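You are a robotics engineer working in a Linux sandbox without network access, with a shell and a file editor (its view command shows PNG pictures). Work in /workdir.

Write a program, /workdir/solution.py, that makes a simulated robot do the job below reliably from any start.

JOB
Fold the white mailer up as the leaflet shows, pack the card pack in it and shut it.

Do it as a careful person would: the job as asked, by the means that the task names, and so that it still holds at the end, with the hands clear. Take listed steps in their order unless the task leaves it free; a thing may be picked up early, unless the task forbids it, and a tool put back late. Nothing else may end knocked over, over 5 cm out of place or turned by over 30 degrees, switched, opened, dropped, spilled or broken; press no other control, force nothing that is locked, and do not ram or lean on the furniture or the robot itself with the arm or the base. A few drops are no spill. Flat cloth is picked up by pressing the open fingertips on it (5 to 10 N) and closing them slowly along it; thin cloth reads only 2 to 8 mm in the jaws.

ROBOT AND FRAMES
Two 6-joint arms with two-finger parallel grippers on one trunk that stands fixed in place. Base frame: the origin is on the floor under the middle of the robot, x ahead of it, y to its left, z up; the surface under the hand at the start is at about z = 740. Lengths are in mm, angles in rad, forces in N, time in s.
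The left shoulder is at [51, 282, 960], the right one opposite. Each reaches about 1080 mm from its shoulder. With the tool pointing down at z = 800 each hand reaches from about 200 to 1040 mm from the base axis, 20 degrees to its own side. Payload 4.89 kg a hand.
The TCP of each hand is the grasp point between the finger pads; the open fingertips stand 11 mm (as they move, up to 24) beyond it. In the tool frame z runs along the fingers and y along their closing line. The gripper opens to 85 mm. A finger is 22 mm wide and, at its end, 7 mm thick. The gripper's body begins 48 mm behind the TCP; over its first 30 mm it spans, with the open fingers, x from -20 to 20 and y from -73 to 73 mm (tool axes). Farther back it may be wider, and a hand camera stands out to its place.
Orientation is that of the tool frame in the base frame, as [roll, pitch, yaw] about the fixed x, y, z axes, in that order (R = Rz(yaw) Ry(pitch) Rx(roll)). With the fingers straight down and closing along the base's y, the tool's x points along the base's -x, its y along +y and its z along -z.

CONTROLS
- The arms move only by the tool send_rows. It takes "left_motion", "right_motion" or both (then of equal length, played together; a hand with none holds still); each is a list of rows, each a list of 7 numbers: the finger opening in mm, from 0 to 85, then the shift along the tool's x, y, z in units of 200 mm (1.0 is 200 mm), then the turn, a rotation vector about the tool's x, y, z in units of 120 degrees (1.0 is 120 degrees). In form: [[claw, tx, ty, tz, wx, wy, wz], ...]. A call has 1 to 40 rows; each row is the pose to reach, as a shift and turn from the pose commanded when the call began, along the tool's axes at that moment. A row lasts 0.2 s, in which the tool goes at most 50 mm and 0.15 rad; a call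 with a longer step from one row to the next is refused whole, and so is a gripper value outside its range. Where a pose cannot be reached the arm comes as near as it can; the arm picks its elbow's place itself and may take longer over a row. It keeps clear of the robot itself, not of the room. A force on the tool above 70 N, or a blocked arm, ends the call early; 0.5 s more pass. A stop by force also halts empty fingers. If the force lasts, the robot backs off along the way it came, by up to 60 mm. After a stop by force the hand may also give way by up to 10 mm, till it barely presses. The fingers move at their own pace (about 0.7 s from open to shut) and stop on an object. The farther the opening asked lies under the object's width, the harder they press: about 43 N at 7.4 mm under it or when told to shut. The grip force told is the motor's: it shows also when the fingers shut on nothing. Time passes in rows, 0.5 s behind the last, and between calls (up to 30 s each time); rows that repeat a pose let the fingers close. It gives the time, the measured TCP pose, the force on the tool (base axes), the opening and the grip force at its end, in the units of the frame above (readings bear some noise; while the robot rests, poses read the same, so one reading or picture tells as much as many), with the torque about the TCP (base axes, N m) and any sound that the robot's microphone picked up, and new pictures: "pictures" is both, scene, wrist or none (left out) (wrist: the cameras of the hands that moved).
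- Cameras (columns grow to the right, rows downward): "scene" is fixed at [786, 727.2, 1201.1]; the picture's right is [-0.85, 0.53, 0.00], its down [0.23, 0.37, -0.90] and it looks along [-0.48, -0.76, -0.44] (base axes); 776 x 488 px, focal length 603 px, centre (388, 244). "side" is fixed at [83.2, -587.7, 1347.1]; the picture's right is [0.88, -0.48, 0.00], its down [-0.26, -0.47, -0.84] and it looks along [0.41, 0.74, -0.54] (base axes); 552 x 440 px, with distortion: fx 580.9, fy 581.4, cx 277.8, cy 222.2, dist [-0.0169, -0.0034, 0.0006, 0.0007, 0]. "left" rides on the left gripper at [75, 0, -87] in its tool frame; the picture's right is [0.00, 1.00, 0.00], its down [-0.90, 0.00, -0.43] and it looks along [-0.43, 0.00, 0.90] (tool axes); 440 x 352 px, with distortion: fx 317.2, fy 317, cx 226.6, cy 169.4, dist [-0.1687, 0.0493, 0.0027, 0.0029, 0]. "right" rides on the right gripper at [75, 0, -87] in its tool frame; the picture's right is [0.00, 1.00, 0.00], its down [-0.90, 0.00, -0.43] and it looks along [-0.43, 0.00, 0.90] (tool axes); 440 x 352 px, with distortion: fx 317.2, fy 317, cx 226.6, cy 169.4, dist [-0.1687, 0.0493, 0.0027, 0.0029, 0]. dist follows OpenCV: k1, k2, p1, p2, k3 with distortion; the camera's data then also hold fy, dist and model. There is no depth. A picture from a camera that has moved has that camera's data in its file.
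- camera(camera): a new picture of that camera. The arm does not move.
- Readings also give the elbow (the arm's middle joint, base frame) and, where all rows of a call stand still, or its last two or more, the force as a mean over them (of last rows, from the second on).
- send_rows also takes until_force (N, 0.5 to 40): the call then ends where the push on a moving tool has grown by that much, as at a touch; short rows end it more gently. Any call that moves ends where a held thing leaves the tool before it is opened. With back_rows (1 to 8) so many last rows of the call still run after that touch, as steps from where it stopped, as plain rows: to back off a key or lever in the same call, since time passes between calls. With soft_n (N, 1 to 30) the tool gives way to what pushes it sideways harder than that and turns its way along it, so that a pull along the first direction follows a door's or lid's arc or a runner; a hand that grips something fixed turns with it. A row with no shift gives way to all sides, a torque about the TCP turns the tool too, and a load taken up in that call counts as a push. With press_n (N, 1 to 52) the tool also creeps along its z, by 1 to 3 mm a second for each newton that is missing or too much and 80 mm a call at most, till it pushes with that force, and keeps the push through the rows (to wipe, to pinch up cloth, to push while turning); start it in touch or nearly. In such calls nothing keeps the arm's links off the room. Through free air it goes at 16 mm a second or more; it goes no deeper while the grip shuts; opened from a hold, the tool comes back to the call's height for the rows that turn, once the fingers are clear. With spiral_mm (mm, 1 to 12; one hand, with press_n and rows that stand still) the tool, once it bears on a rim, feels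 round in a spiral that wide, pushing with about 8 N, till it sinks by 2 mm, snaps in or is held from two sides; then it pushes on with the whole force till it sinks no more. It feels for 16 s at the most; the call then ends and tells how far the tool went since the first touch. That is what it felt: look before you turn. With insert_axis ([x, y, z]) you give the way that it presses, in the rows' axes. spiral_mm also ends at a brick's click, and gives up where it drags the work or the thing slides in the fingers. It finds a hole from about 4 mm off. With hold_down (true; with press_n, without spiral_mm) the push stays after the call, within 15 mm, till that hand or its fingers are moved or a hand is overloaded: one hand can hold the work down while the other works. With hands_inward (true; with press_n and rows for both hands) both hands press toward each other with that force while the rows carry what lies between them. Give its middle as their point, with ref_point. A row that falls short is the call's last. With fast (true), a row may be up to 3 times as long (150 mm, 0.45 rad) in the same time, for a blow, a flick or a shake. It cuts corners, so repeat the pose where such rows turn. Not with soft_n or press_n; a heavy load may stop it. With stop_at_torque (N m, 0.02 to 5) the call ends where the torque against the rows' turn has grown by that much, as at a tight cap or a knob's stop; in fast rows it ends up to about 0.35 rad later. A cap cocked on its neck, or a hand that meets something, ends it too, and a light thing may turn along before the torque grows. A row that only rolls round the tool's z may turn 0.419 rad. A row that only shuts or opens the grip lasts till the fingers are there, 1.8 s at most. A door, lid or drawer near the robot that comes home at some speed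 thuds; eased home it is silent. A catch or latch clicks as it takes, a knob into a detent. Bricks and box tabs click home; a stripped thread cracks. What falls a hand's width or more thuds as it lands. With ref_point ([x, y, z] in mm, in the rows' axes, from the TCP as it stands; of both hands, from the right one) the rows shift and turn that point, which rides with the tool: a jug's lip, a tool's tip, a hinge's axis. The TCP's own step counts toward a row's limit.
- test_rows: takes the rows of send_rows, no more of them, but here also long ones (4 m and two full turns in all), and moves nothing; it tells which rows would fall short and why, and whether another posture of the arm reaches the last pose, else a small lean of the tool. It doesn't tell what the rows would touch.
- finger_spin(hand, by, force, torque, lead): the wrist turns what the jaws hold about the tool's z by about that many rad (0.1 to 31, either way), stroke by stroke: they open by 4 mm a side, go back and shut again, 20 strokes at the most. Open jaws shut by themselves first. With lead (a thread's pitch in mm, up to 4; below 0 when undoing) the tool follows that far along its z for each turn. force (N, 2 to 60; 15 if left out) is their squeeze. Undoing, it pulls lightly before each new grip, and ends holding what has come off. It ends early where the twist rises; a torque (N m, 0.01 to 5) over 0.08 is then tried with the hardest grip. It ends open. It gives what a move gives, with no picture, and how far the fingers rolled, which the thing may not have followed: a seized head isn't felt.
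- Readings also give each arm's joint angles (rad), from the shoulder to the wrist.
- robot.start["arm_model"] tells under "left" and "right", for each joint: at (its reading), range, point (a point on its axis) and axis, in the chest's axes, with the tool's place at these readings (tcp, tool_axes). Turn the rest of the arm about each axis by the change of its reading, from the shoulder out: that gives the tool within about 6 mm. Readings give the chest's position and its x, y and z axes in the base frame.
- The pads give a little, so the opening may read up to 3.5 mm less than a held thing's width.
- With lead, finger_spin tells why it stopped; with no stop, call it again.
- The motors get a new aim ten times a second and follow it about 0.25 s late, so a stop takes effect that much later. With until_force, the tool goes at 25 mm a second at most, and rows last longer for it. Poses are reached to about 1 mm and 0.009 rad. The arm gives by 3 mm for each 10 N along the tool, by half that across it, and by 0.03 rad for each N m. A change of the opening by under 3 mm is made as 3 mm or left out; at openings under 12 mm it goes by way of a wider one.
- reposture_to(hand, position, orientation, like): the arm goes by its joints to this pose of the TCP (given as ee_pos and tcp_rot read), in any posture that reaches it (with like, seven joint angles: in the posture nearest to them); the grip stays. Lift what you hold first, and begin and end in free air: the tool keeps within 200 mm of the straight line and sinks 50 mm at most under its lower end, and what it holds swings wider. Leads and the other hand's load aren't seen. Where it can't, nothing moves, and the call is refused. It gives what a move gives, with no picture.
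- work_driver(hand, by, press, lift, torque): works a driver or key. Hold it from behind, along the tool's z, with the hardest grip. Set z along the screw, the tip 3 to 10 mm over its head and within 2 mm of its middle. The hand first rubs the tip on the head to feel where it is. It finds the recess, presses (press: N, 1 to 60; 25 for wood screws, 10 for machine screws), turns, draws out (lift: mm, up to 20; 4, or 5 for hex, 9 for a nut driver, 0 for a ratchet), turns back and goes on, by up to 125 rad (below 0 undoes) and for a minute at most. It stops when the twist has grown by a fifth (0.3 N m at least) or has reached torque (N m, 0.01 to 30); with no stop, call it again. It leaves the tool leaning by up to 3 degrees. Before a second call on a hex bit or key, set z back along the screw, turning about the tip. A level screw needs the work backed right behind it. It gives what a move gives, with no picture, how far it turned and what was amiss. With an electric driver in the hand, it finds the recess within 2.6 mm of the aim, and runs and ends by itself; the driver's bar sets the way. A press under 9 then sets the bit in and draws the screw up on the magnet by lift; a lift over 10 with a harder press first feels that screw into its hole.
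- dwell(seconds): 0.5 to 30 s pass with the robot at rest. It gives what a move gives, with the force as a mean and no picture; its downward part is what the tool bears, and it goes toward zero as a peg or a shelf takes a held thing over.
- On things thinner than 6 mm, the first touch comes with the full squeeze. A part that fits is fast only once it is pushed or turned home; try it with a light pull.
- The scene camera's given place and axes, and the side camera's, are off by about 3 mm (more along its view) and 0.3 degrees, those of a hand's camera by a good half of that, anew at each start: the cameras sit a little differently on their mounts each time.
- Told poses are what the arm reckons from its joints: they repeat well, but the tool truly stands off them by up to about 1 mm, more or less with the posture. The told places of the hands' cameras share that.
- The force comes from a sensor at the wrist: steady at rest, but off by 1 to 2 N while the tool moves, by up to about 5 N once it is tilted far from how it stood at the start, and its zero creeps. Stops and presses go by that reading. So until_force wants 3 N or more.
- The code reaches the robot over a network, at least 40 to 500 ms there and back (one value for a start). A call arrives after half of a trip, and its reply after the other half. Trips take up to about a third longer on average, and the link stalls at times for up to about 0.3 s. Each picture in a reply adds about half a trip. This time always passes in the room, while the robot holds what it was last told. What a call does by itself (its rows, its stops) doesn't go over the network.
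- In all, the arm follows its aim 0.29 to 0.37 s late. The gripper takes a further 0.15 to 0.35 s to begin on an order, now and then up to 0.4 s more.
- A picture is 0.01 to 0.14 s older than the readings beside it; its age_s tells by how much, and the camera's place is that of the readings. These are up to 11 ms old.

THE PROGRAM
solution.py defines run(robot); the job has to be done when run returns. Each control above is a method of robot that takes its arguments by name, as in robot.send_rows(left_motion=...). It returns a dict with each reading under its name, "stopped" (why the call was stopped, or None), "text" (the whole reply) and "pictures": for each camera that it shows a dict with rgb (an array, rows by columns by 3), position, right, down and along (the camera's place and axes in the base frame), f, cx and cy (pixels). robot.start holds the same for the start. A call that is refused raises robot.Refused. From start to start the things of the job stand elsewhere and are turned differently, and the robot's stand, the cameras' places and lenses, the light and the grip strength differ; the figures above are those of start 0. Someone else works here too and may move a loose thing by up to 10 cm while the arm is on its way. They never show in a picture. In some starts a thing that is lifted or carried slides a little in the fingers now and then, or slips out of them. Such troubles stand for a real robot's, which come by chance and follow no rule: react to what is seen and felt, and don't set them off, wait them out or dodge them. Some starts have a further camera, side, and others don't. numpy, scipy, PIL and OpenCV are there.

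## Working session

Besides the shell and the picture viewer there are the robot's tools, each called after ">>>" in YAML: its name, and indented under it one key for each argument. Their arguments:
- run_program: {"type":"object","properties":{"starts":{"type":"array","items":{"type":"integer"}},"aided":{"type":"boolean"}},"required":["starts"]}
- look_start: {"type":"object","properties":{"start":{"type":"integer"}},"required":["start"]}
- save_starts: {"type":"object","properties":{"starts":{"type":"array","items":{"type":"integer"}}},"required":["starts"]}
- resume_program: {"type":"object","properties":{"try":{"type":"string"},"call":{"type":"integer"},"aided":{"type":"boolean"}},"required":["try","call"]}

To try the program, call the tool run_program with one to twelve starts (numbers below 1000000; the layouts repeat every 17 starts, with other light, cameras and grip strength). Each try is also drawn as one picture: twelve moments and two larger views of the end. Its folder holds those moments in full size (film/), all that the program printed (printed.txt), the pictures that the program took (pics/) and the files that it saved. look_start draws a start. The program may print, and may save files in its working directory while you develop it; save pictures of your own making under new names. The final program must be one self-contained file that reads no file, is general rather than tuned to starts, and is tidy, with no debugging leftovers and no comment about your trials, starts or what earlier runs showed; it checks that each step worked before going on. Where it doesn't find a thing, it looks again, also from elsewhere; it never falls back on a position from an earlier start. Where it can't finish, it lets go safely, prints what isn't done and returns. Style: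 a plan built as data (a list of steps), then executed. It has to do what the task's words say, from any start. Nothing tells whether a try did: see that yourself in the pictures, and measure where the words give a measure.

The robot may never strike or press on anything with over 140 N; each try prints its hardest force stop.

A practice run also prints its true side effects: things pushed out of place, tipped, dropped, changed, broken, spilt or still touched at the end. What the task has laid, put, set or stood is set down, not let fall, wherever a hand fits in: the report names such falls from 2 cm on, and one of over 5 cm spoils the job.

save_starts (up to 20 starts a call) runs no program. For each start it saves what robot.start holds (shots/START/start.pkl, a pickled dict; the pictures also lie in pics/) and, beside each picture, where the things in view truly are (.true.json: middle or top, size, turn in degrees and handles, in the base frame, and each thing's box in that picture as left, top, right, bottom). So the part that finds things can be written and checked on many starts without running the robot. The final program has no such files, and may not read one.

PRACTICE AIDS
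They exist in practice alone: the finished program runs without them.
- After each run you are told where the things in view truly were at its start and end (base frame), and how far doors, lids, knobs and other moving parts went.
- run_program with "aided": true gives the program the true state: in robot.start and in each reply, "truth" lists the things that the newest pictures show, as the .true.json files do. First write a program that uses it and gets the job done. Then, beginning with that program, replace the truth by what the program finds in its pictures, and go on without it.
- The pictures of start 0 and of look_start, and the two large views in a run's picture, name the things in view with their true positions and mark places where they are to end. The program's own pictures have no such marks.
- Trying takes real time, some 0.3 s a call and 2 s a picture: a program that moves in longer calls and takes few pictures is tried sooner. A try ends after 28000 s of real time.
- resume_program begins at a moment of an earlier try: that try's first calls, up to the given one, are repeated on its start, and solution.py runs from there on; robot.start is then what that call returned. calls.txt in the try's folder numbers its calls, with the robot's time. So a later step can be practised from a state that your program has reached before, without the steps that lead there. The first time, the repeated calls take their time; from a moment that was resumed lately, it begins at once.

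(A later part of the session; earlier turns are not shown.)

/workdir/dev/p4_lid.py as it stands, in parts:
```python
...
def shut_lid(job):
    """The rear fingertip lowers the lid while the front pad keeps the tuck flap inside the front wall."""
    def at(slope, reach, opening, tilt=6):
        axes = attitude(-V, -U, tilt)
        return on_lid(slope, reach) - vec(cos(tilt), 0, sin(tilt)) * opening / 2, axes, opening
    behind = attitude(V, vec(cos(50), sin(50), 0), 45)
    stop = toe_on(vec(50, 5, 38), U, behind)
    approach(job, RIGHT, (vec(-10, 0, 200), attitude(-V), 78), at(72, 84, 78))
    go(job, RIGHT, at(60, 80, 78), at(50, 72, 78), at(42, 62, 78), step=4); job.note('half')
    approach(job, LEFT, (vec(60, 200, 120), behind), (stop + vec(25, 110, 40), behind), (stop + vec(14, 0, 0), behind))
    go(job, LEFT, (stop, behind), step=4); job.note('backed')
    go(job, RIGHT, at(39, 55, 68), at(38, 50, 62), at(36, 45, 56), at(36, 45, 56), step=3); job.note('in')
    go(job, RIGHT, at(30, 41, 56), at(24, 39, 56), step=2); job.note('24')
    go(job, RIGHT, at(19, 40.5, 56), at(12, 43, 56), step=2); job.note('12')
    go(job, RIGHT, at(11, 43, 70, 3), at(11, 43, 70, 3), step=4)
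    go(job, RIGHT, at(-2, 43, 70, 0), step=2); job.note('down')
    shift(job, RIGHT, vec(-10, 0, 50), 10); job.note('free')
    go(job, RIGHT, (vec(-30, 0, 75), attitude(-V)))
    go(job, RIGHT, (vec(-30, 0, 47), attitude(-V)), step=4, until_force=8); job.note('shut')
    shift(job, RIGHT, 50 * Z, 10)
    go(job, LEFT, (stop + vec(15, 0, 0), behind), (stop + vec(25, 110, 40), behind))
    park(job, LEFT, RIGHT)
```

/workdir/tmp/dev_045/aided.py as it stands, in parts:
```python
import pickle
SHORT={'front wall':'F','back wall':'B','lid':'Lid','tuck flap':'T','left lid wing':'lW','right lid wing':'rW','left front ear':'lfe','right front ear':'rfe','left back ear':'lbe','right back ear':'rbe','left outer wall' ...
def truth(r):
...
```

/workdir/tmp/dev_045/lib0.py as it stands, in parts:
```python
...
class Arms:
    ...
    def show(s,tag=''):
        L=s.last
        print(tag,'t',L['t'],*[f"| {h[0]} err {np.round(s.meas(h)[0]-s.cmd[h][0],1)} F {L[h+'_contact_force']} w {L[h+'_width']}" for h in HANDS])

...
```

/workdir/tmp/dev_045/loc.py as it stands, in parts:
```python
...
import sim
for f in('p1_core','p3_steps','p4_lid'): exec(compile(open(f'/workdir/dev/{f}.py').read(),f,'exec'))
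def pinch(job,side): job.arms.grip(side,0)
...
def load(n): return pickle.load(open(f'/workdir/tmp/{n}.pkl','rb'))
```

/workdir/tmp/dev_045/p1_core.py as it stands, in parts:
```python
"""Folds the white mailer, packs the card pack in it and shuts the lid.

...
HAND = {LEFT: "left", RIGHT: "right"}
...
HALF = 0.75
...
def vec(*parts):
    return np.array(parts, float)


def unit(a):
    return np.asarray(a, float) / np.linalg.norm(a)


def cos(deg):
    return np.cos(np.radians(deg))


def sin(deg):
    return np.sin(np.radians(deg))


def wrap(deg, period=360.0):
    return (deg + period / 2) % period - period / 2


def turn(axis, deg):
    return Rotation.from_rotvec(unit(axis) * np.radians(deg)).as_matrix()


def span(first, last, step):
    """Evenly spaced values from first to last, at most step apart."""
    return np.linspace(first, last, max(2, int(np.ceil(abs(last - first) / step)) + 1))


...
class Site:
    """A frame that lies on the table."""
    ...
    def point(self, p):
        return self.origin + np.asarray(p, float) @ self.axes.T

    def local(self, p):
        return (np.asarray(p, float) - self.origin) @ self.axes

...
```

View /workdir/runs/046_start14/film.png

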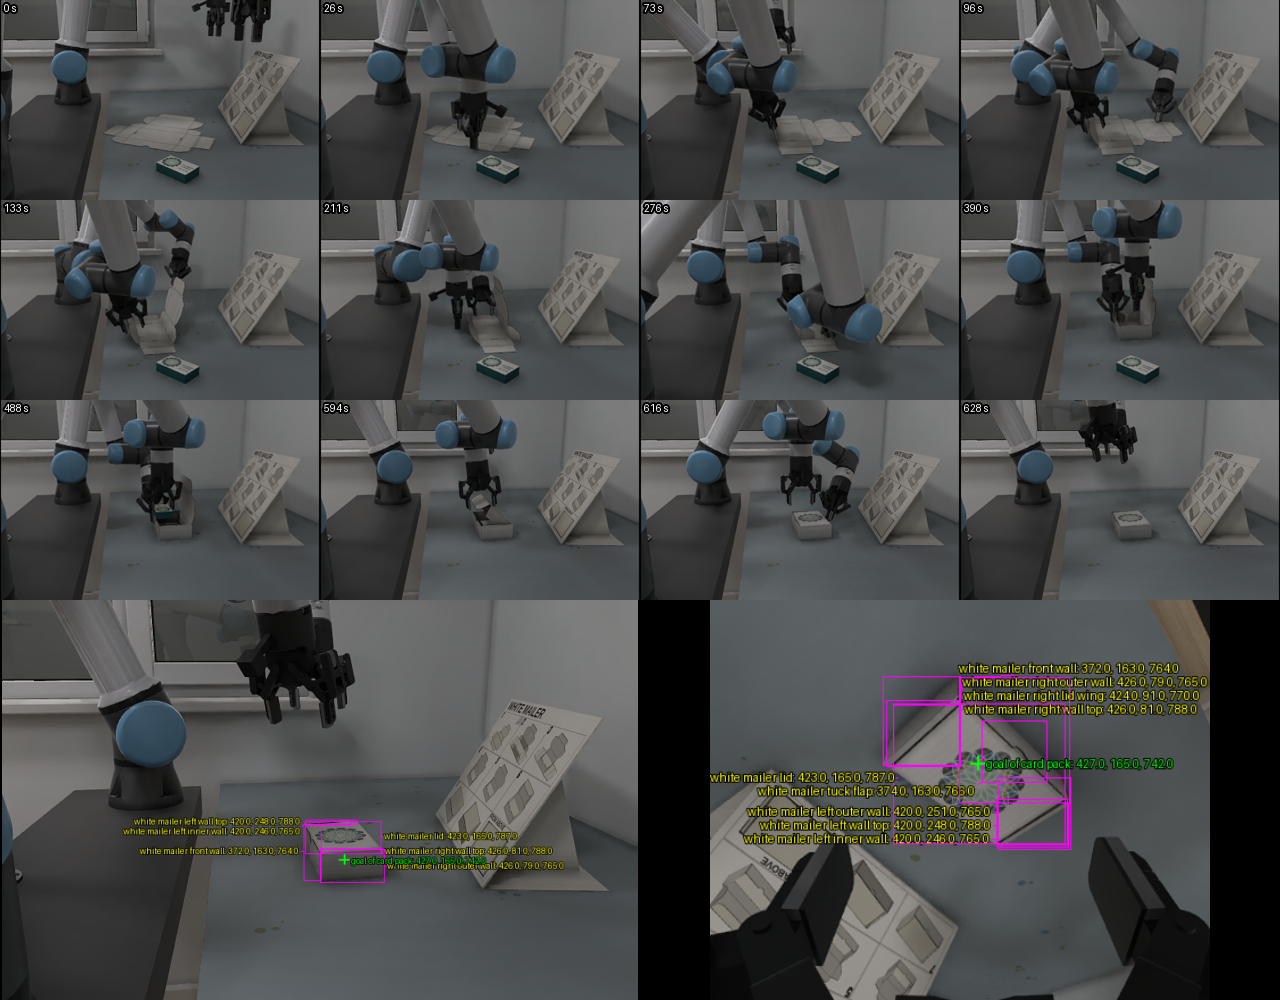

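```bash
cd /workdir; cp -r dev tmp/dev_046; ls runs/045_start14 runs/045_start3 | tr '\n' ' '; cat dev/vis.py; cat dev/mont.py; sed -n 1,60p dev/sim.py
```

```text
runs/045_start14: calls.txt d01_survey.pkl d02_survey.pkl d03_make_room.pkl d04_make_room.pkl d05_confirm.pkl d06_start_front.pkl d07_carry.pkl d08_confirm.pkl d09_over.pkl d10_crease_back.pkl d11_carry.pkl d12_confirm.pkl d13_over.pkl d14_crease_walls.pkl d15_confirm.pkl d16_fold_ears.pkl d17_confirm.pkl d18_fold_ears.pkl d19_confirm.pkl d20_rolled.pkl d21_stroked.pkl d22_pressed.pkl d23_roll_side.pkl d24_confirm.pkl d25_rolled.pkl d26_stroked.pkl d27_pressed.pkl d28_roll_side.pkl d29_confirm.pkl d30_gripped.pkl d31_released.pkl d32_pack_in.pkl d33_confirm.pkl d34_tuck.pkl d35_squeezed.pkl d36_squeezed.pkl d37_fold_lid_flaps.pkl d38_creased.pkl d39_crease_lid.pkl d40_in.pkl d41_shut.pkl d42_shut_lid.pkl film film.png n01_survey.png n02_survey.png n03_make_room.png n04_make_room.png n05_confirm.png n06_start_front.png n07_carry.png n08_confirm.png n09_over.png n10_crease_back.png n11_carry.png n12_confirm.png n13_over.png n14_crease_walls.png n15_confirm.png n16_fold_ears.png n17_confirm.png n18_fold_ears.png n19_confirm.png n20_rolled.png n21_stroked.png n22_pressed.png n23_roll_side.png n24_confirm.png n25_rolled.png n26_stroked.png n27_pressed.png n28_roll_side.png n29_confirm.png n30_gripped.png n31_released.png n32_pack_in.png n33_confirm.png n34_tuck.png n35_squeezed.png n36_squeezed.png n37_fold_lid_flaps.png n38_creased.png n39_crease_lid.png n40_in.png n41_shut.png n42_shut_lid.png pics printed.txt solution.py  runs/045_start3: calls.txt d01_survey.pkl d02_survey.pkl d03_pressed.pkl d04_slid.pkl d05_make_room.pkl d06_pressed.pkl d07_slid.pkl d08_make_room.pkl d09_confirm.pkl d10_start_front.pkl d11_carry.pkl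 d12_confirm.pkl d13_over.pkl d14_crease_back.pkl d15_carry.pkl d16_confirm.pkl d17_over.pkl d18_crease_walls.pkl d19_confirm.pkl d20_fold_ears.pkl d21_confirm.pkl d22_fold_ears.pkl d23_confirm.pkl d24_rolled.pkl d25_stroked.pkl d26_pressed.pkl d27_roll_side.pkl d28_confirm.pkl d29_rolled.pkl d30_stroked.pkl d31_pressed.pkl d32_roll_side.pkl d33_confirm.pkl d34_gripped.pkl d35_released.pkl d36_pack_in.pkl d37_confirm.pkl d38_tuck.pkl d39_squeezed.pkl d40_squeezed.pkl d41_fold_lid_flaps.pkl d42_creased.pkl d43_crease_lid.pkl d44_in.pkl d45_shut.pkl d46_shut_lid.pkl film film.png n01_survey.png n02_survey.png n03_pressed.png n04_slid.png n05_make_room.png n06_pressed.png n07_slid.png n08_make_room.png n09_confirm.png n10_start_front.png n11_carry.png n12_confirm.png n13_over.png n14_crease_back.png n15_carry.png n16_confirm.png n17_over.png n18_crease_walls.png n19_confirm.png n20_fold_ears.png n21_confirm.png n22_fold_ears.png n23_confirm.png n24_rolled.png n25_stroked.png n26_pressed.png n27_roll_side.png n28_confirm.png n29_rolled.png n30_stroked.png n31_pressed.png n32_roll_side.png n33_confirm.png n34_gripped.png n35_released.png n36_pack_in.png n37_confirm.png n38_tuck.png n39_squeezed.png n40_squeezed.png n41_fold_lid_flaps.png n42_creased.png n43_crease_lid.png n44_in.png n45_shut.png n46_shut_lid.png pics printed.txt solution.py import numpy as np, cv2, json, glob
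def load(path):
    c=json.load(open(path.replace('.png','.json')))
    c={k:(np.array(v,float) if isinstance(v,list) else v) for k,v in c.items()}
    c['rgb']=cv2.imread(path)[:,:,::-1].copy(); return c
def project(c,P):
    d=np.asarray(P,float)-c['position']
    z=d@c['along']; x=d@c['right']/z; y=d@c['down']/z
    if 'dist' in c:
        k1,k2,p1,p2,k3=c['dist']; r2=np.minimum(x*x+y*y,1.6); s=1+k1*r2+k2*r2**2+k3*r2**3
        x,y=x*s+2*p1*x*y+p2*(r2+2*x*x),y*s+p1*(r2+2*y*y)+2*p2*x*y
    return np.stack([c['f']*x+c['cx'],c.get('fy',c['f'])*y+c['cy']],-1)
import sys,glob,cv2,numpy as np
# usage: mont.py run x0 y0 x1 y1 scale cols n1 n2 ...
run=glob.glob(f'/workdir/runs/{sys.argv[1]}*')[0]; x0,y0,x1,y1=map(int,sys.argv[2:6]); sc=float(sys.argv[6]); cols=int(sys.argv[7]); T=[]
for n in sys.argv[8:]:
    f=glob.glob(f'{run}/n{int(n):02d}_*.png')[0]; im=cv2.imread(f)[y0:y1,x0:x1]; im=cv2.resize(im,None,fx=sc,fy=sc,interpolation=cv2.INTER_CUBIC)
    im=(255*(im/255.)**0.75).astype(np.uint8); cv2.putText(im,f.split('/')[-1][1:-4],(3,13),0,0.45,(0,255,255)); T.append(im)
T+=[T[0]*0]*(-len(T)%cols); cv2.imwrite('/workdir/tmp/a.png',np.vstack([np.hstack(T[i:i+cols]) for i in range(0,len(T),cols)]))
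"""Local stand-in for the robot: floating grippers and a creasing blank (design aid only)."""
import numpy as np, mujoco, cv2, copy, pickle
from scipy.spatial.transform import Rotation as Rot
from scipy.spatial import ConvexHull
def rect(a,b,c,d): return [(a,c),(b,c),(b,d),(a,d)]
PAN=[('base',None,None,None,rect(-51,51,-85.8,85.8),0),
 ('F','base',(-51,0),(-1,0),rect(-98,-51,-83.4,83.4),167),('B','base',(51,0),(1,0),rect(51,98.1,-83.4,83.4),167),
 ('Lid','B',(98.1,0),(1,0),rect(98.1,197.7,-77.5,77.5),155),
 ('T','Lid',(197.7,0),(1,0),[(197.7,-73.5),(217,-73.5),(233,-67),(239.5,-51),(239.5,51),(233,67),(217,73.5),(197.7,73.5)],147)]
for n,s in(('l',1),('r',-1)):
    M=lambda P,f=1:[(f*u,s*v) for u,v in P]
    ear=[(52.8,83.4),(52.8,126.5),(57,130),(81,130),(95,105),(96.5,83.4)]
    PAN+=[(n+'fe','F',(-75,s*83.4),(0,s),M(ear,-1),44),(n+'be','B',(75,s*83.4),(0,s),M(ear),44),
     (n+'W','Lid',(150,s*77.5),(0,s),M([(100.5,77.5),(103,88),(111,97),(124,107),(142,116.5),(179,116.5),(192,77.5)]),91),
     (n+'O','base',(0,s*85.8),(0,s),M(rect(-51,51,85.8,132.8)),102),(n+'T',n+'O',(0,s*132.8),(0,s),M(rect(-49,49,132.8,137.8)),100),
     (n+'I',n+'T',(0,s*137.8),(0,s),M([(-48.5,137.8),(48.5,137.8),(45.5,183),(-45.5,183)]),97)]
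def ext(g): return float(np.interp(g,[0,20,40,55,70,85],[24.2,24.1,22.7,20.3,16.6,11.2]))
def S(a,k=1e-3): return ' '.join('%.6g'%x for x in np.ravel(a)*k)
def boxv(x,y,z): return [(a,b,c) for a in x for b in y for c in z]
class Refused(Exception): pass
class Sim:
    Refused=Refused
    def __init__(s,c=(360,130),yaw=0,pack=(420,-160,20),mu=0.5,mupad=1.0,leaf=605,ang={}):
        assets=[];s.verts={}
        def mesh(name,V,extra=''):
            assets.append(f'<mesh name="{name}" vertex="{S(V)}"/>'); return f'<geom name="{name}" type="mesh" mesh="{name}" {extra}/>'
        def body(name):
            _,par,hp,n,poly,L=[p for p in PAN if p[0]==name][0]
            V=[(u,v,z) for u,v in poly for z in(-.75,.75)]
            x=f'<body name="{name}" pos="{S([c[0],c[1],740.76]) if par is None else "0 0 0"}" euler="0 0 {yaw if par is None else 0}">'
            if par is None: x+='<freejoint name="box"/>'
            else: x+=f'<joint name="{name}" pos="{S([*hp,0])}" axis="{n[1]} {-n[0]} 0" stiffness="{0.143*L/167}" damping="{0.002*L/167}" armature="4e-6"/>'
            x+=mesh(name,V,f'density="310" friction="{mu}"')
            return x+''.join(body(p[0]) for p in PAN if p[1]==name)+'</body>'
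        def hand(h):
            G=f'condim="4" friction="{mupad} 0.008" priority="1" mass="0.01" contype="2" conaffinity="1"'; Hd='friction="0.5" mass="0.01" contype="2" conaffinity="1"'
            x=f'<body name="{h}" gravcomp="1"><inertial pos="0 0 0" mass="1" diaginertia="0.004 0.004 0.004"/>'
            for i,a in enumerate(('1 0 0','0 1 0','0 0 1')): x+=f'<joint name="{h}{i}" type="slide" axis="{a}" stiffness="3300" damping="120"/>'
            x+=f'<joint name="{h}b" type="ball" stiffness="33" damping="0.8"/>'
            cyl=lambda r,z0,z1:[(r*np.cos(a),r*np.sin(a),z) for a in np.arange(12)*np.pi/6 for z in(z0,z1)]
            x+=mesh(h+'_palm',boxv((-19,19),(-38,38),(-98,-48)),Hd)+mesh(h+'_body',cyl(39,-200,-98),Hd)+mesh(h+'_wrist',cyl(50,-300,-200),Hd)
            x+=mesh(h+'_cam',boxv((38,93),(-16,16),(-112,-74)),Hd)+mesh(h+'_aux',boxv((-55,-30),(-20,20),(-122,-85)),Hd)
            for f,q in(('a',1),('b',-1)):
                x+=f'<body name="{h}{f}" gravcomp="1"><joint name="{h}{f}y" type="slide" axis="0 {q} 0" stiffness="6000" damping="80" armature="0.1"/><joint name="{h}{f}z" type="slide" axis="0 0 1" stiffness="60000" damping="150" armature="0.1"/>'
                x+=mesh(h+f+'_pad',boxv((-11,11),(0,q*6.5),(-37.5,-2.5))+boxv((-8.5,8.5),(0,q*6.5),(0,)),G)+mesh(h+f+'_back',boxv((-9,9),(q*1.5,q*12.5),(-42,-6)),Hd)+'</body>'
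                x+=f'<body name="{h}{f}k" gravcomp="1"><joint name="{h}{f}k" type="slide" axis="0 {q} 0" stiffness="50000" damping="150" armature="0.1"/>'
                x+=mesh(h+f+'_kn',boxv((-13,13),(q*10,q*30),(-23,))+boxv((-13,13),(q*10,q*14),(-16,))+boxv((-19,19),(q*10,q*63),(-64,-76)),Hd)+'</body>'
            return x+'</body>'
        w=body('base')+hand('left')+hand('right')
        w+=f'<body name="pack" pos="{S([pack[0],pack[1],752])}" euler="0 0 {pack[2]}"><freejoint/>'+mesh('pack',boxv((-46,46),(-28,28),(-12,12)),'mass="0.09" friction="0.5"')+'</body>'
        w+=mesh('beam',boxv((-60,170),(-540,540),(737,797)),'')+mesh('leaflet',boxv((leaf,leaf+2),(-80,340),(740,))+boxv((leaf+193,leaf+195),(-80,340),(1005,)),'')
        xml=f'''<mujoco><option timestep="0.001" integrator="implicitfast" cone="elliptic" impratio="100"><flag multiccd="enable"/></option><default><geom solref="0.003 1" solimp="0.99 0.999 0.0005"/></default>
        <asset>{''.join(assets)}</asset><worldbody><geom name="table" type="plane" size="2 2 .1" pos="0 0 .74" friction="{mu}"/>{w}</worldbody>
        <contact><exclude body1="lO" body2="lI"/><exclude body1="rO" body2="rI"/></contact></mujoco>'''
        s.xml=xml; s.load()
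        s.H=[p[0] for p in PAN[1:]]; s.rest={n:0. for n in s.H}; s.anch={n:0. for n in s.H}; s.dirn={n:0 for n in s.H}; s.latched=set()
        for n,a in ang.items(): s.rest[n]=a; s.anch[n]=a/0.6+11.7; s.d.qpos[s.qa(n)]=np.radians(a)
        for n in 'lr':
            if ang.get(n+'I',0)>=89: s.latched.add(n)
        D=np.diag([-1.,1,-1]); s.cmd={'left':[np.array([553,252,1047.]),D,85.],'right':[np.array([546,-131,1017.]),D,85.]}
```

```bash
cd /workdir; python3 - <<'E'
import cv2,numpy as np,glob
r='runs/045_start14/'
def im(n):
    f=glob.glob(r+f'n{n:02d}_*.png')[0]; a=cv2.imread(f); a=(255*(a/255.)**0.8).astype(np.uint8); cv2.putText(a,f.split('/')[-1][1:-4],(3,13),0,0.45,(0,255,255)); return a
rows=[np.hstack([im(a),im(b)]) for a,b in((1,2),(6,10),(14,18))]
cv2.imwrite('tmp/a.png',np.vstack(rows))
rows=[np.hstack([im(a),im(b)]) for a,b in((23,28),(32,37),(39,42))]
cv2.imwrite('tmp/b.png',np.vstack(rows))
E
```

```text
(no output)
```

View /workdir/tmp/a.png

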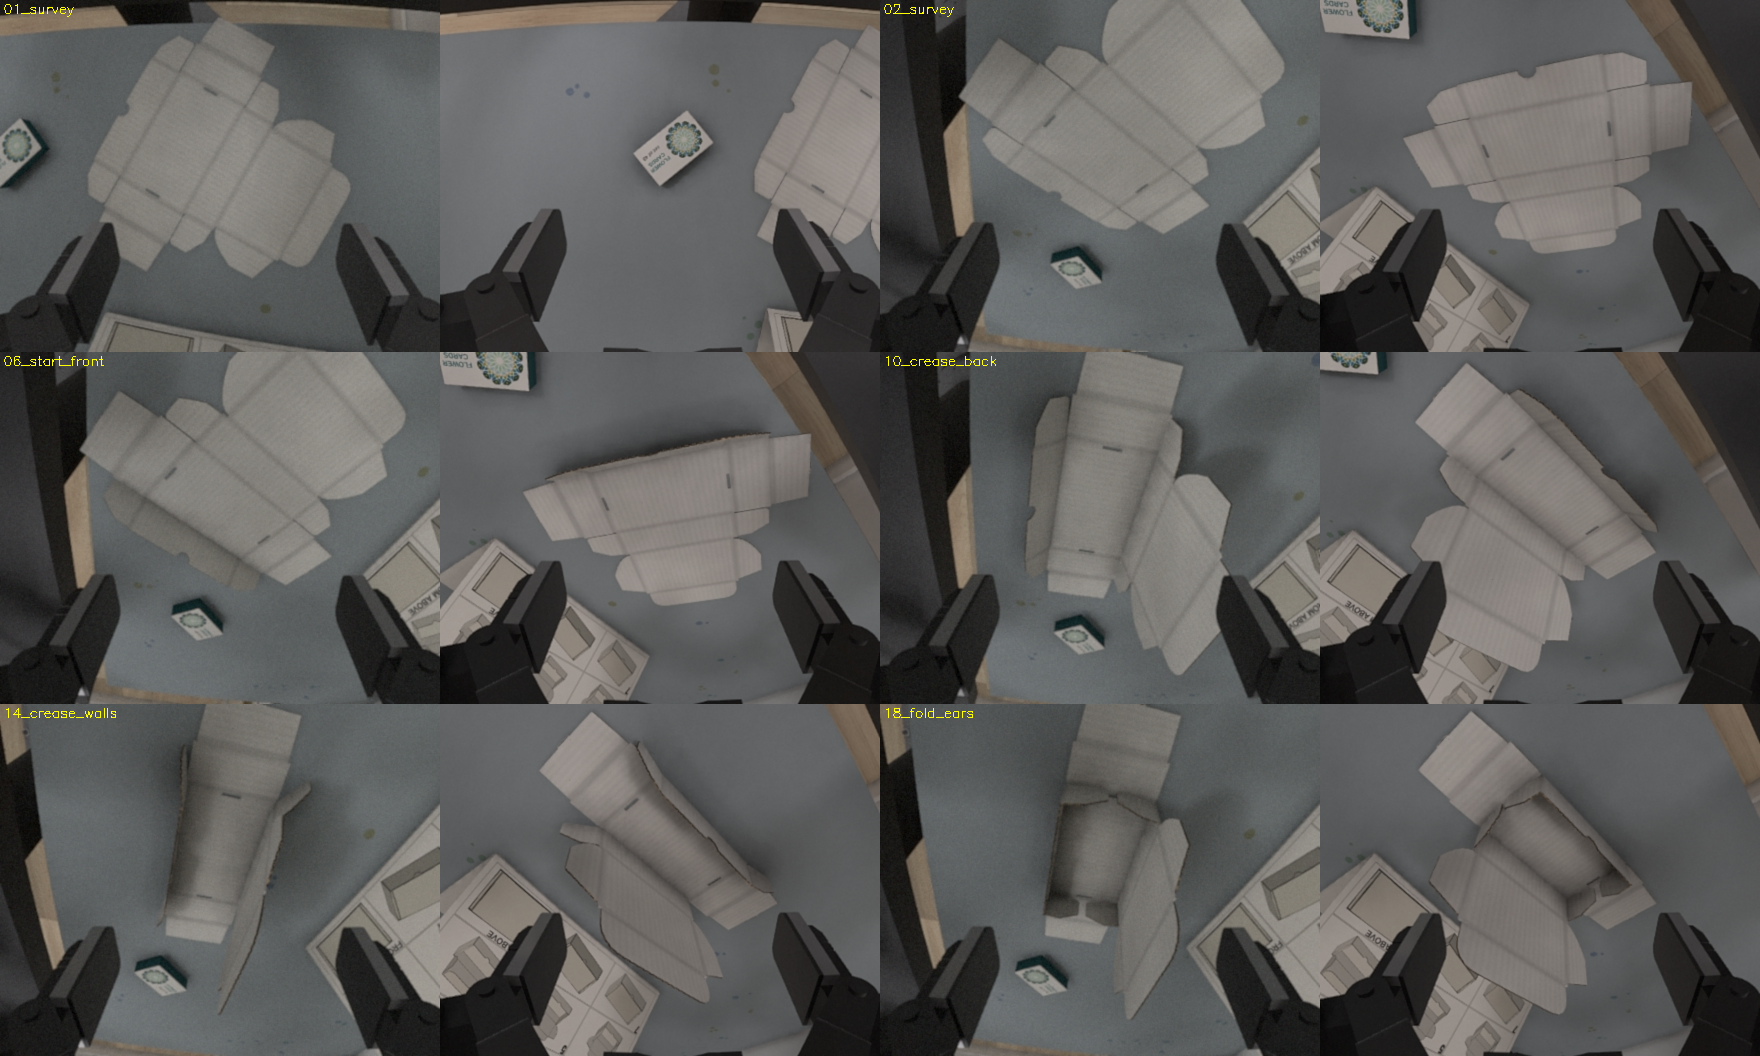

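View /workdir/tmp/b.png

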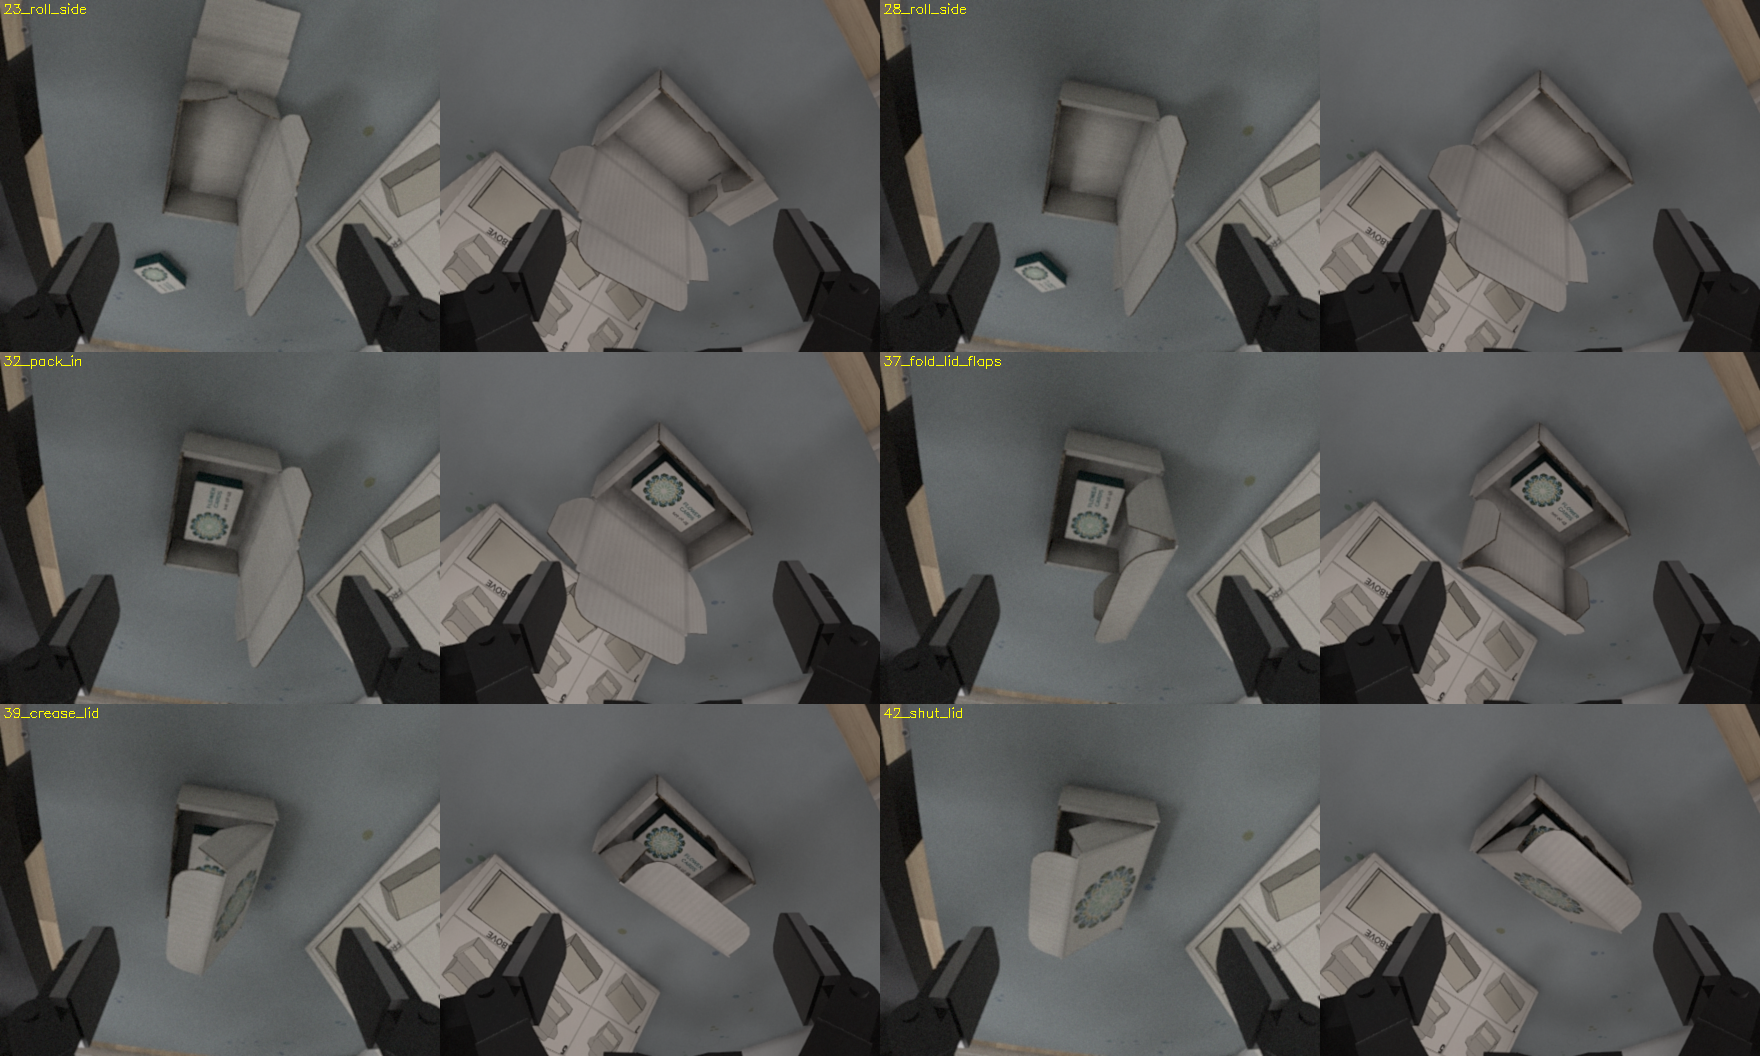

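```bash
cd /workdir; cat > dev/p2_vision.py <<'E'


# ---------------------------------------------------------------- shapes

def oblong(u0, u1, v0, v1):
    return [(u0, v0), (u1, v0), (u1, v1), (u0, v1)]


def mailer_panels():
    """The blank: for each panel its parent, a point on its crease, the way it points and its outline."""
    notch = [(-98 + 11 * cos(a), 11 * sin(a)) for a in span(90, -90, 30)]
    tuck = [(197.7, 73.5)] + [(217.5 + 22 * sin(a), 51.5 + 22 * cos(a)) for a in span(0, 90, 22.5)]
    ear = [(52.8, 83.4), (52.8, 126.5), (57, 130), (81, 130), (95, 105), (96.5, 83.4)]
    wing = [(100.5, 77.5), (103, 88), (111, 97), (124, 107), (142, 116.5), (179, 116.5), (192, 77.5)]
    panels = {"base": (None, (0, 0), U, oblong(-51, 51, -85.8, 85.8)),
              "front": ("base", (-51, 0), -U, oblong(-98, -51, -83.4, 83.4) + notch),
              "back": ("base", (51, 0), U, oblong(51, 98.1, -83.4, 83.4)),
              "lid": ("back", (98.1, 0), U, oblong(98.1, 197.7, -77.5, 77.5)),
              "tuck": ("lid", (197.7, 0), U, tuck + [(u, -v) for u, v in tuck[::-1]])}
    for side, hand in HAND.items():
        for name, parent, crease, outline in (
                ("front ear", "front", 83.4, [(-u, v) for u, v in ear]), ("back ear", "back", 83.4, ear),
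                ("wing", "lid", 77.5, wing), ("outer", "base", 85.8, oblong(-51, 51, 85.8, 132.8)),
                ("rim", hand + " outer", 132.8, oblong(-49, 49, 132.8, 137.8)),
                ("inner", hand + " rim", 137.8, [(-48.5, 137.8), (48.5, 137.8), (45.5, 183), (-45.5, 183)])):
            panels[f"{hand} {name}"] = (parent, (0, side * crease), side * V, [(u, side * v) for u, v in outline])
    return panels


def block_panels(length, width, height):
    """A closed block, as the panels that fold into it."""
    u, v, h = length / 2, width / 2, height - 2 * HALF
    return {"base": (None, (0, 0), U, oblong(-u, u, -v, v)),
            "near": ("base", (-u, 0), -U, oblong(-u - h, -u, -v, v)), "far": ("base", (u, 0), U, oblong(u, u + h, -v, v)),
            "left": ("base", (0, v), V, oblong(-u, u, v, v + h)), "right": ("base", (0, -v), -V, oblong(-u, u, -v - h, -v)),
            "top": ("far", (u + h, 0), U, oblong(u + h, 3 * u + h, -v, v))}


class Shape:
    """Panels joined by creases; it tells where its edges are when folded, and which of them show."""
    CELLS, MIDDLE, SPACING = 2, 260, 4.0

    def __init__(self, panels):
        self.panels, self.names = panels, list(panels)
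        self.chart = np.full((2 * self.CELLS * self.MIDDLE,) * 2, -1, np.int16)
        for i, (*_, outline) in enumerate(panels.values()):
            cv2.fillPoly(self.chart, [self._cell(np.array(outline))], i)
        spots = []
        for i, (parent, *_, outline) in enumerate(panels.values()):
            for a, b in zip(np.array(outline), np.roll(outline, -1, axis=0)):
                count = max(1, round(np.linalg.norm(b - a) / self.SPACING))
                along = unit(b - a)
                for p in a + np.outer((np.arange(count) + 0.5) / count, b - a):
                    beside = [self.names[j] for j in self._panel_at(p + np.outer([1, -1], along[::-1] * [1, -1])) if j >= 0]
                    if all(panels[name][0] != self.names[i] for name in beside):
                        spots.append((i, parent in beside, [*p, 0], [*along, 0]))
        self.owner, self.creased, self.spots, self.alongs = map(np.array, zip(*spots))

    def _cell(self, flat):
        return np.clip(np.rint((flat + self.MIDDLE) * self.CELLS), 0, len(self.chart) - 1).astype(np.int32)

    def _panel_at(self, flat):
        cell = self._cell(flat)
        return self.chart[cell[..., 1], cell[..., 0]]

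    def frames(self, folds):
        """For each panel, the turn and shift that take it from the flat blank to its place."""
        frames = {None: (np.eye(3), HALF * Z)}
        for name, (parent, (u, v), out, _) in self.panels.items():
            axes, origin = frames[parent]
            fold = axes @ cv2.Rodrigues(vec(out[1], -out[0], 0) * np.radians(folds.get(name, 0)))[0]
            frames[name] = fold, origin + (axes - fold) @ (u, v, 0)
        return map(np.array, zip(*[frames[name] for name in self.names]))

    def edges(self, folds):
        """Points along all edges, and the direction of the edge at each."""
        axes, origins = (part[self.owner] for part in self.frames(folds))
        return np.einsum("nij,nj->ni", axes, self.spots) + origins, np.einsum("nij,nj->ni", axes, self.alongs)

    def shows(self, folds, points, eye):
        """Which edge points are seen from eye; a crease that is hardly folded is no edge."""
        axes, origins = self.frames(folds)
        starts = (points - origins[:, None]) @ axes
        rays = ((eye - points) / np.linalg.norm(eye - points, axis=1, keepdims=True)) @ axes
        runs = -starts[..., 2] / np.where(abs(rays[..., 2]) < 1e-6, 1e-6, rays[..., 2])
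        hit = self._panel_at((starts + runs[..., None] * rays)[..., :2]) == np.arange(len(axes))[:, None]
        flat = np.array([abs(folds.get(name, 0)) < 25 for name in self.names])
        return ~(hit & (runs > 1.5)).any(axis=0) & ~(self.creased & flat[self.owner])


MAILER = Shape(mailer_panels())
PACK = Shape(block_panels(92, 56, 24))
CLOSED_PACK = dict.fromkeys(PACK.names[1:], 90.0)


# ---------------------------------------------------------------- pictures

class View:
    """A picture of a hand's camera, taken with open fingers, and the edges in it by direction."""
    DIRECTIONS = 12
    FINGERS = ([(0, 290), (100, 205), (132, 205), (132, 265), (85, 352), (0, 352)],
               [(440, 280), (355, 205), (322, 205), (322, 265), (368, 352), (440, 352)])

    def __init__(self, picture, side):
        self.side, self.eye = side, vec(*picture["position"])
        self.axes = np.column_stack([picture[k] for k in ("right", "down", "along")])
        self.focal, self.centre = vec(picture["f"], picture.get("fy", picture["f"])), vec(picture["cx"], picture["cy"])
        self.lens = picture.get("dist", [0.0] * 5)
        self.rgb = np.asarray(picture["rgb"], np.float32)
        self.clear = np.zeros(self.rgb.shape[:2], np.uint8)
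        self.clear[4:-4, 4:-4] = 1
        cv2.fillPoly(self.clear, [np.array(finger) for finger in self.FINGERS], 0)
        self.energy, self.ridges = self._find_edges()
        self._fields = {}

    def _find_edges(self):
        level = np.log(self.rgb + 0.1 * np.median(self.rgb))
        light, tint = level.mean(axis=2), cv2.GaussianBlur(level[..., 0] - level[..., 2], (0, 0), 0.8)
        x, y = np.meshgrid(np.arange(-8, 9.0), np.arange(-8, 9.0))
        energy, beside = [], []
        for angle in np.arange(self.DIRECTIONS) * 180 / self.DIRECTIONS:
            along, across = x * cos(angle) + y * sin(angle), y * cos(angle) - x * sin(angle)
            bell = np.exp(-along ** 2 / 18 - across ** 2 / 2)
            bell /= bell.sum()
            step, line = across * bell, (across ** 2 - (across ** 2 * bell).sum()) * bell
            e = np.sqrt(cv2.filter2D(light, -1, step) ** 2 + np.maximum(cv2.filter2D(light, -1, line), 0) ** 2
                        + 2 * cv2.filter2D(tint, -1, step) ** 2)
            energy.append(e)
            beside.append(np.maximum(*[cv2.warpAffine(e, np.array([[1, 0, -k * sin(angle)], [0, 1, k * cos(angle)]]), e.shape[::-1])
                                       for k in (1, -1)]))
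        energy = np.array(energy)
        grain = max(0.004, 2.2 * np.median(energy))
        crest = (energy >= np.array(beside)) & (energy >= 0.8 * energy.max(axis=0)) & (self.clear > 0)
        return energy, (crest * np.clip((energy - grain) / (grain + 0.012), 0, 1)).astype(np.float32)

    def field(self, slack):
        """How well an edge of each direction fits at each pixel, give or take slack pixels; clutter counts as nothing."""
        if slack not in self._fields:
            def blurred(size):
                return np.array([cv2.GaussianBlur(r, (0, 0), size) for r in self.ridges]) * 2.5 * slack
            self._fields[slack] = (np.minimum(blurred(slack), 1) - 0.7 * np.minimum(blurred(3 * slack), 1) - 0.1) * self.clear
        return self._fields[slack]

    def project(self, points, error=np.zeros(6)):
        """Pixels of points in the base frame; error is the camera's shift and turn on its mount."""
        seen = ((points - self.eye) @ self.axes - error[:3]) @ cv2.Rodrigues(np.radians(error[3:]))[0]
        x, y = (seen[..., i] / np.maximum(seen[..., 2], 1) for i in (0, 1))
        k1, k2, p1, p2, k3 = self.lens
        r2 = np.minimum(x * x + y * y, 1.6)
        radial = 1 + r2 * (k1 + r2 * (k2 + r2 * k3))
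        return np.stack([x * radial + 2 * p1 * x * y + p2 * (r2 + 2 * x * x),
                         y * radial + 2 * p2 * x * y + p1 * (r2 + 2 * y * y)], axis=-1) * self.focal + self.centre

    def bearing(self, points, alongs):
        """For edge points: the direction's number, the normal in the picture, and the length shown."""
        run = self.project(points + alongs) - self.project(points)
        length = np.linalg.norm(run, axis=1) + 1e-9
        number = np.rint(np.arctan2(run[:, 1], run[:, 0]) / np.pi * self.DIRECTIONS).astype(int) % self.DIRECTIONS
        return number, run[:, ::-1] * [-1, 1] / length[:, None], np.minimum(length, 1.0)

    def read(self, maps, number, pixels):
        column, row = (np.clip(np.rint(pixels[..., i]), 0, maps.shape[2 - i] - 1).astype(int) for i in (0, 1))
        return maps[number, row, column]


class Sighting:
    """Fits a shape to the edges in some views."""

    def __init__(self, shape, views, mounts):
        self.shape, self.views, self.mounts = shape, views, mounts

    def _seen(self, site, folds):
        points, alongs = self.shape.edges(folds)
        for view in self.views:
            shown = np.flatnonzero(self.shape.shows(folds, points, site.local(view.eye)))
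            at = site.point(points[shown])
            yield (view, shown, at, *view.bearing(at, alongs[shown] @ site.axes.T))

    def score(self, site, folds, slack, shifts=np.zeros((1, 3)), every=1):
        """The support that the pictures give to the shape at this site, for each of some shifts."""
        total = 0
        for view, _, *edge in self._seen(site, folds):
            at, number, _, length = (part[::every] for part in edge)
            total += view.read(view.field(slack), number, view.project(at + shifts[:, None], self.mounts[view.side])) @ length
        return total * every

    def share(self, site, folds):
        """The part of the edges in view that is found in the pictures."""
        found = whole = 1e-6
        for view, _, at, number, _, length in self._seen(site, folds):
            value = view.read(view.field(1.5), number, view.project(at, self.mounts[view.side]))
            found, whole = found + length @ (value > 0.1), whole + length @ (value != 0)
        return found / max(whole, 25)

    def search(self, site, folds, reach, swing, slack=6.0):
        """The best site within reach mm and swing degrees, sought from coarse to fine."""
        radius = np.percentile(np.linalg.norm(self.shape.edges(folds)[0][:, :2], axis=1), 70)
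        best = [site]
        while slack >= 1.5:
            step = 1.6 * slack
            twist = min(np.degrees(step / radius), 10)
            line = np.arange(-np.ceil(reach / step), np.ceil(reach / step) + 1) * step
            shifts = np.array([(x, y, 0) for x in line for y in line])
            found = []
            for near in best:
                for yaw in near.yaw + np.arange(-np.ceil(swing / twist), np.ceil(swing / twist) + 1) * twist:
                    scores = self.score(Site(*near.origin[:2], yaw), folds, slack, shifts, max(1, int(slack / 1.5)))
                    found.append((scores.max(), Site(*(near.origin + shifts[scores.argmax()])[:2], wrap(yaw))))
            best = [s for _, s in sorted(found, key=lambda f: -f[0])[:int(2 * slack)]]
            reach, swing, slack = step, twist / 2, slack / 2
        return best[0]

    def scan(self, site, folds, name, low, high):
        """The best angle of one crease; where the pictures do not tell, the one it is taken to have."""
        angles = np.append(folds[name], span(low, high, 2))
        scores = [self.score(site, {**folds, name: a}, 1.5)[0] - min(abs(a - folds[name]) / 10, 2.5) for a in angles]
        return angles[np.argmax(scores)]

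    def settle(self, site, folds, loose=(), calibrate=False):
        """Draws the site, the loose creases and, if asked, the cameras' mounts onto the nearest edges."""
        sides = sorted(self.mounts) if calibrate else []
        spread = np.array([5, 5, 3] + [4] * len(loose) + [1.2, 1.2, 1.2, 0.15, 0.15, 0.15] * len(sides))
        first = np.concatenate([site.origin[:2], [site.yaw], [folds[name] for name in loose], np.zeros(6 * len(sides))])

        def unpack(x):
            mounts = dict(zip(sides, x[3 + len(loose):].reshape(-1, 6)))
            return Site(*x[:3]), {**folds, **dict(zip(loose, x[3:]))}, {**self.mounts, **mounts}

        def pixels(x):
            site, folds, mounts = unpack(x)
            points = site.point(self.shape.edges(folds)[0])
            return np.array([view.project(points, mounts[view.side]) for view in self.views])
        x, offsets = first.copy(), np.arange(-4, 4.01, 0.25)
        for slack in (2.5, 2.0, 1.5, 1.2, 1.0, 1.0):
            here = pixels(x)
            slopes = np.stack([(pixels(x + 0.01 * d) - here) * 100 for d in np.diag(spread)], axis=-1)
            normal_matrix, pull = np.eye(len(x)), (first - x) / spread
            for i, (view, shown, _, number, normal, length) in enumerate(self._seen(*unpack(x)[:2])):
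                line = here[i, shown, None] + offsets[:, None] * normal[:, None]
                where = np.broadcast_arrays(number[:, None], line[..., 1], line[..., 0])
                energy = map_coordinates(view.energy, where, order=1)
                energy = gaussian_filter1d(energy, 1.5, axis=1)
                crest = (energy > np.roll(energy, 1, axis=1)) & (energy >= np.roll(energy, -1, axis=1)) & (abs(offsets) < 3.9)
                worth = crest * view.read(view.field(1.5), number[:, None], line).clip(0) * np.exp(-0.5 * (offsets / slack) ** 2)
                weight = 0.5 * length * worth.max(axis=1)
                rows = np.einsum("ni,nik->nk", normal, slopes[i, shown])
                normal_matrix += rows.T @ (rows * weight[:, None])
                pull += rows.T @ (weight * offsets[worth.argmax(axis=1)])
            x += spread * np.linalg.solve(normal_matrix, pull)
        site, folds, mounts = unpack(x)
        self.mounts.update(mounts)
        return site, folds
E
sed -i 's/^from scipy.spatial.transform import Rotation/from scipy.ndimage import gaussian_filter1d, map_coordinates\nfrom scipy.spatial.transform import Rotation/' dev/p1_core.py
cat > dev/vt.py <<'E'
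"""vision test helpers"""
import pickle,glob,time,sys
for f in('p1_core','p2_vision'): exec(open(f'/workdir/dev/{f}.py').read())
LONG={'front':'front wall','back':'back wall','lid':'lid','tuck':'tuck flap'}
for h in('left','right'): LONG.update({h+' front ear':h+' front ear',h+' back ear':h+' back ear',h+' wing':h+' lid wing',h+' outer':h+' outer wall',h+' rim':h+' wall top',h+' inner':h+' inner wall'})
SH=dict(zip(LONG,'F B Lid T lfe lbe lW lO lT lI rfe rbe rW rO rT rI'.split()))
def true_state(T,prev={}):
    folds={n:(T[l]['now'] if l in T else prev.get(n,0)) for n,l in LONG.items()}
    m=T['white mailer']; s=Site(*m['centre'][:2],wrap(m['yaw']+90))
    R,t=MAILER.frames(folds); A=[(0,0)];B=[m['centre'][:2]]
    for i,n in enumerate(MAILER.names):
        if n!='base' and LONG[n] in T and not('ear' in n or 'wing' in n or 'inner' in n or n=='tuck'):
            o=np.array(MAILER.panels[n][3]); c=(o.min(0)+o.max(0))/2; A.append((R[i]@[*c,0]+t[i])[:2]); B.append(T[LONG[n]]['centre'][:2])
    A=np.array(A);B=np.array(B)
    if len(A)>3:
        a=A-A.mean(0);b=B-B.mean(0); yaw=np.degrees(np.arctan2((a[:,0]*b[:,1]-a[:,1]*b[:,0]).sum(),(a*b).sum())); o=B.mean(0)-turn(Z,yaw)[:2,:2]@A.mean(0); s=Site(*o,yaw)
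    return s,folds
def views(d): return [View(d['pics'][HAND[s]],s) for s in HAND if HAND[s] in d['pics']]
def draw(v,shape,site,folds,err=np.zeros(6),sc=2,col=(0,0,255),im=None):
    if im is None: im=cv2.resize((255*(v.rgb[:,:,::-1]/max(v.rgb.max(),1))**0.8).astype(np.uint8),None,fx=sc,fy=sc,interpolation=cv2.INTER_CUBIC)
    P,_=shape.edges(folds); sh=shape.shows(folds,P,site.local(v.eye))
    for p in v.project(site.point(P[sh]),err): cv2.circle(im,tuple(np.rint(((p+.5)*sc-.5)*8).astype(int)),8,col,-1,cv2.LINE_AA,3)
    return im
E
python3 - <<'E'
import sys; sys.path.insert(0,'/workdir/dev')
from vt import *
print(len(MAILER.spots),len(PACK.spots))
rows=[]
for n in ('02_survey','32_pack_in'):
    d=pickle.load(open(f'/workdir/runs/045_start14/d{n}.pkl','rb')); t=time.time(); vs=views(d); print(time.time()-t)
    s,f=true_state(d['truth'],dict.fromkeys(LONG,89)); print(s.origin,s.yaw,d['truth']['white mailer']['centre'])
    rows.append(np.hstack([draw(v,MAILER,s,f) for v in vs]))
cv2.imwrite('/workdir/tmp/a.png',np.vstack(rows))
cv2.imwrite('/workdir/tmp/b.png',np.hstack([cv2.resize((255*v.ridges.max(0)).astype(np.uint8),None,fx=1.5,fy=1.5) for v in vs]))
print(d['truth']['front wall'],d['truth']['white mailer'],d['truth']['card pack'])
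E
```

```text
834 256
0.45119667053222656
[371.51722179 117.22011431 740.        ] 60.41658725141544 [371.0, 117.0, 741.0]
0.44468045234680176
[425.51557398 162.78258371 740.        ] 0.32839656229642433 [426.0, 163.0, 741.0]Traceback (most recent call last):
  File "<stdin>", line 11, in <module>
KeyError: 'front wall'
```

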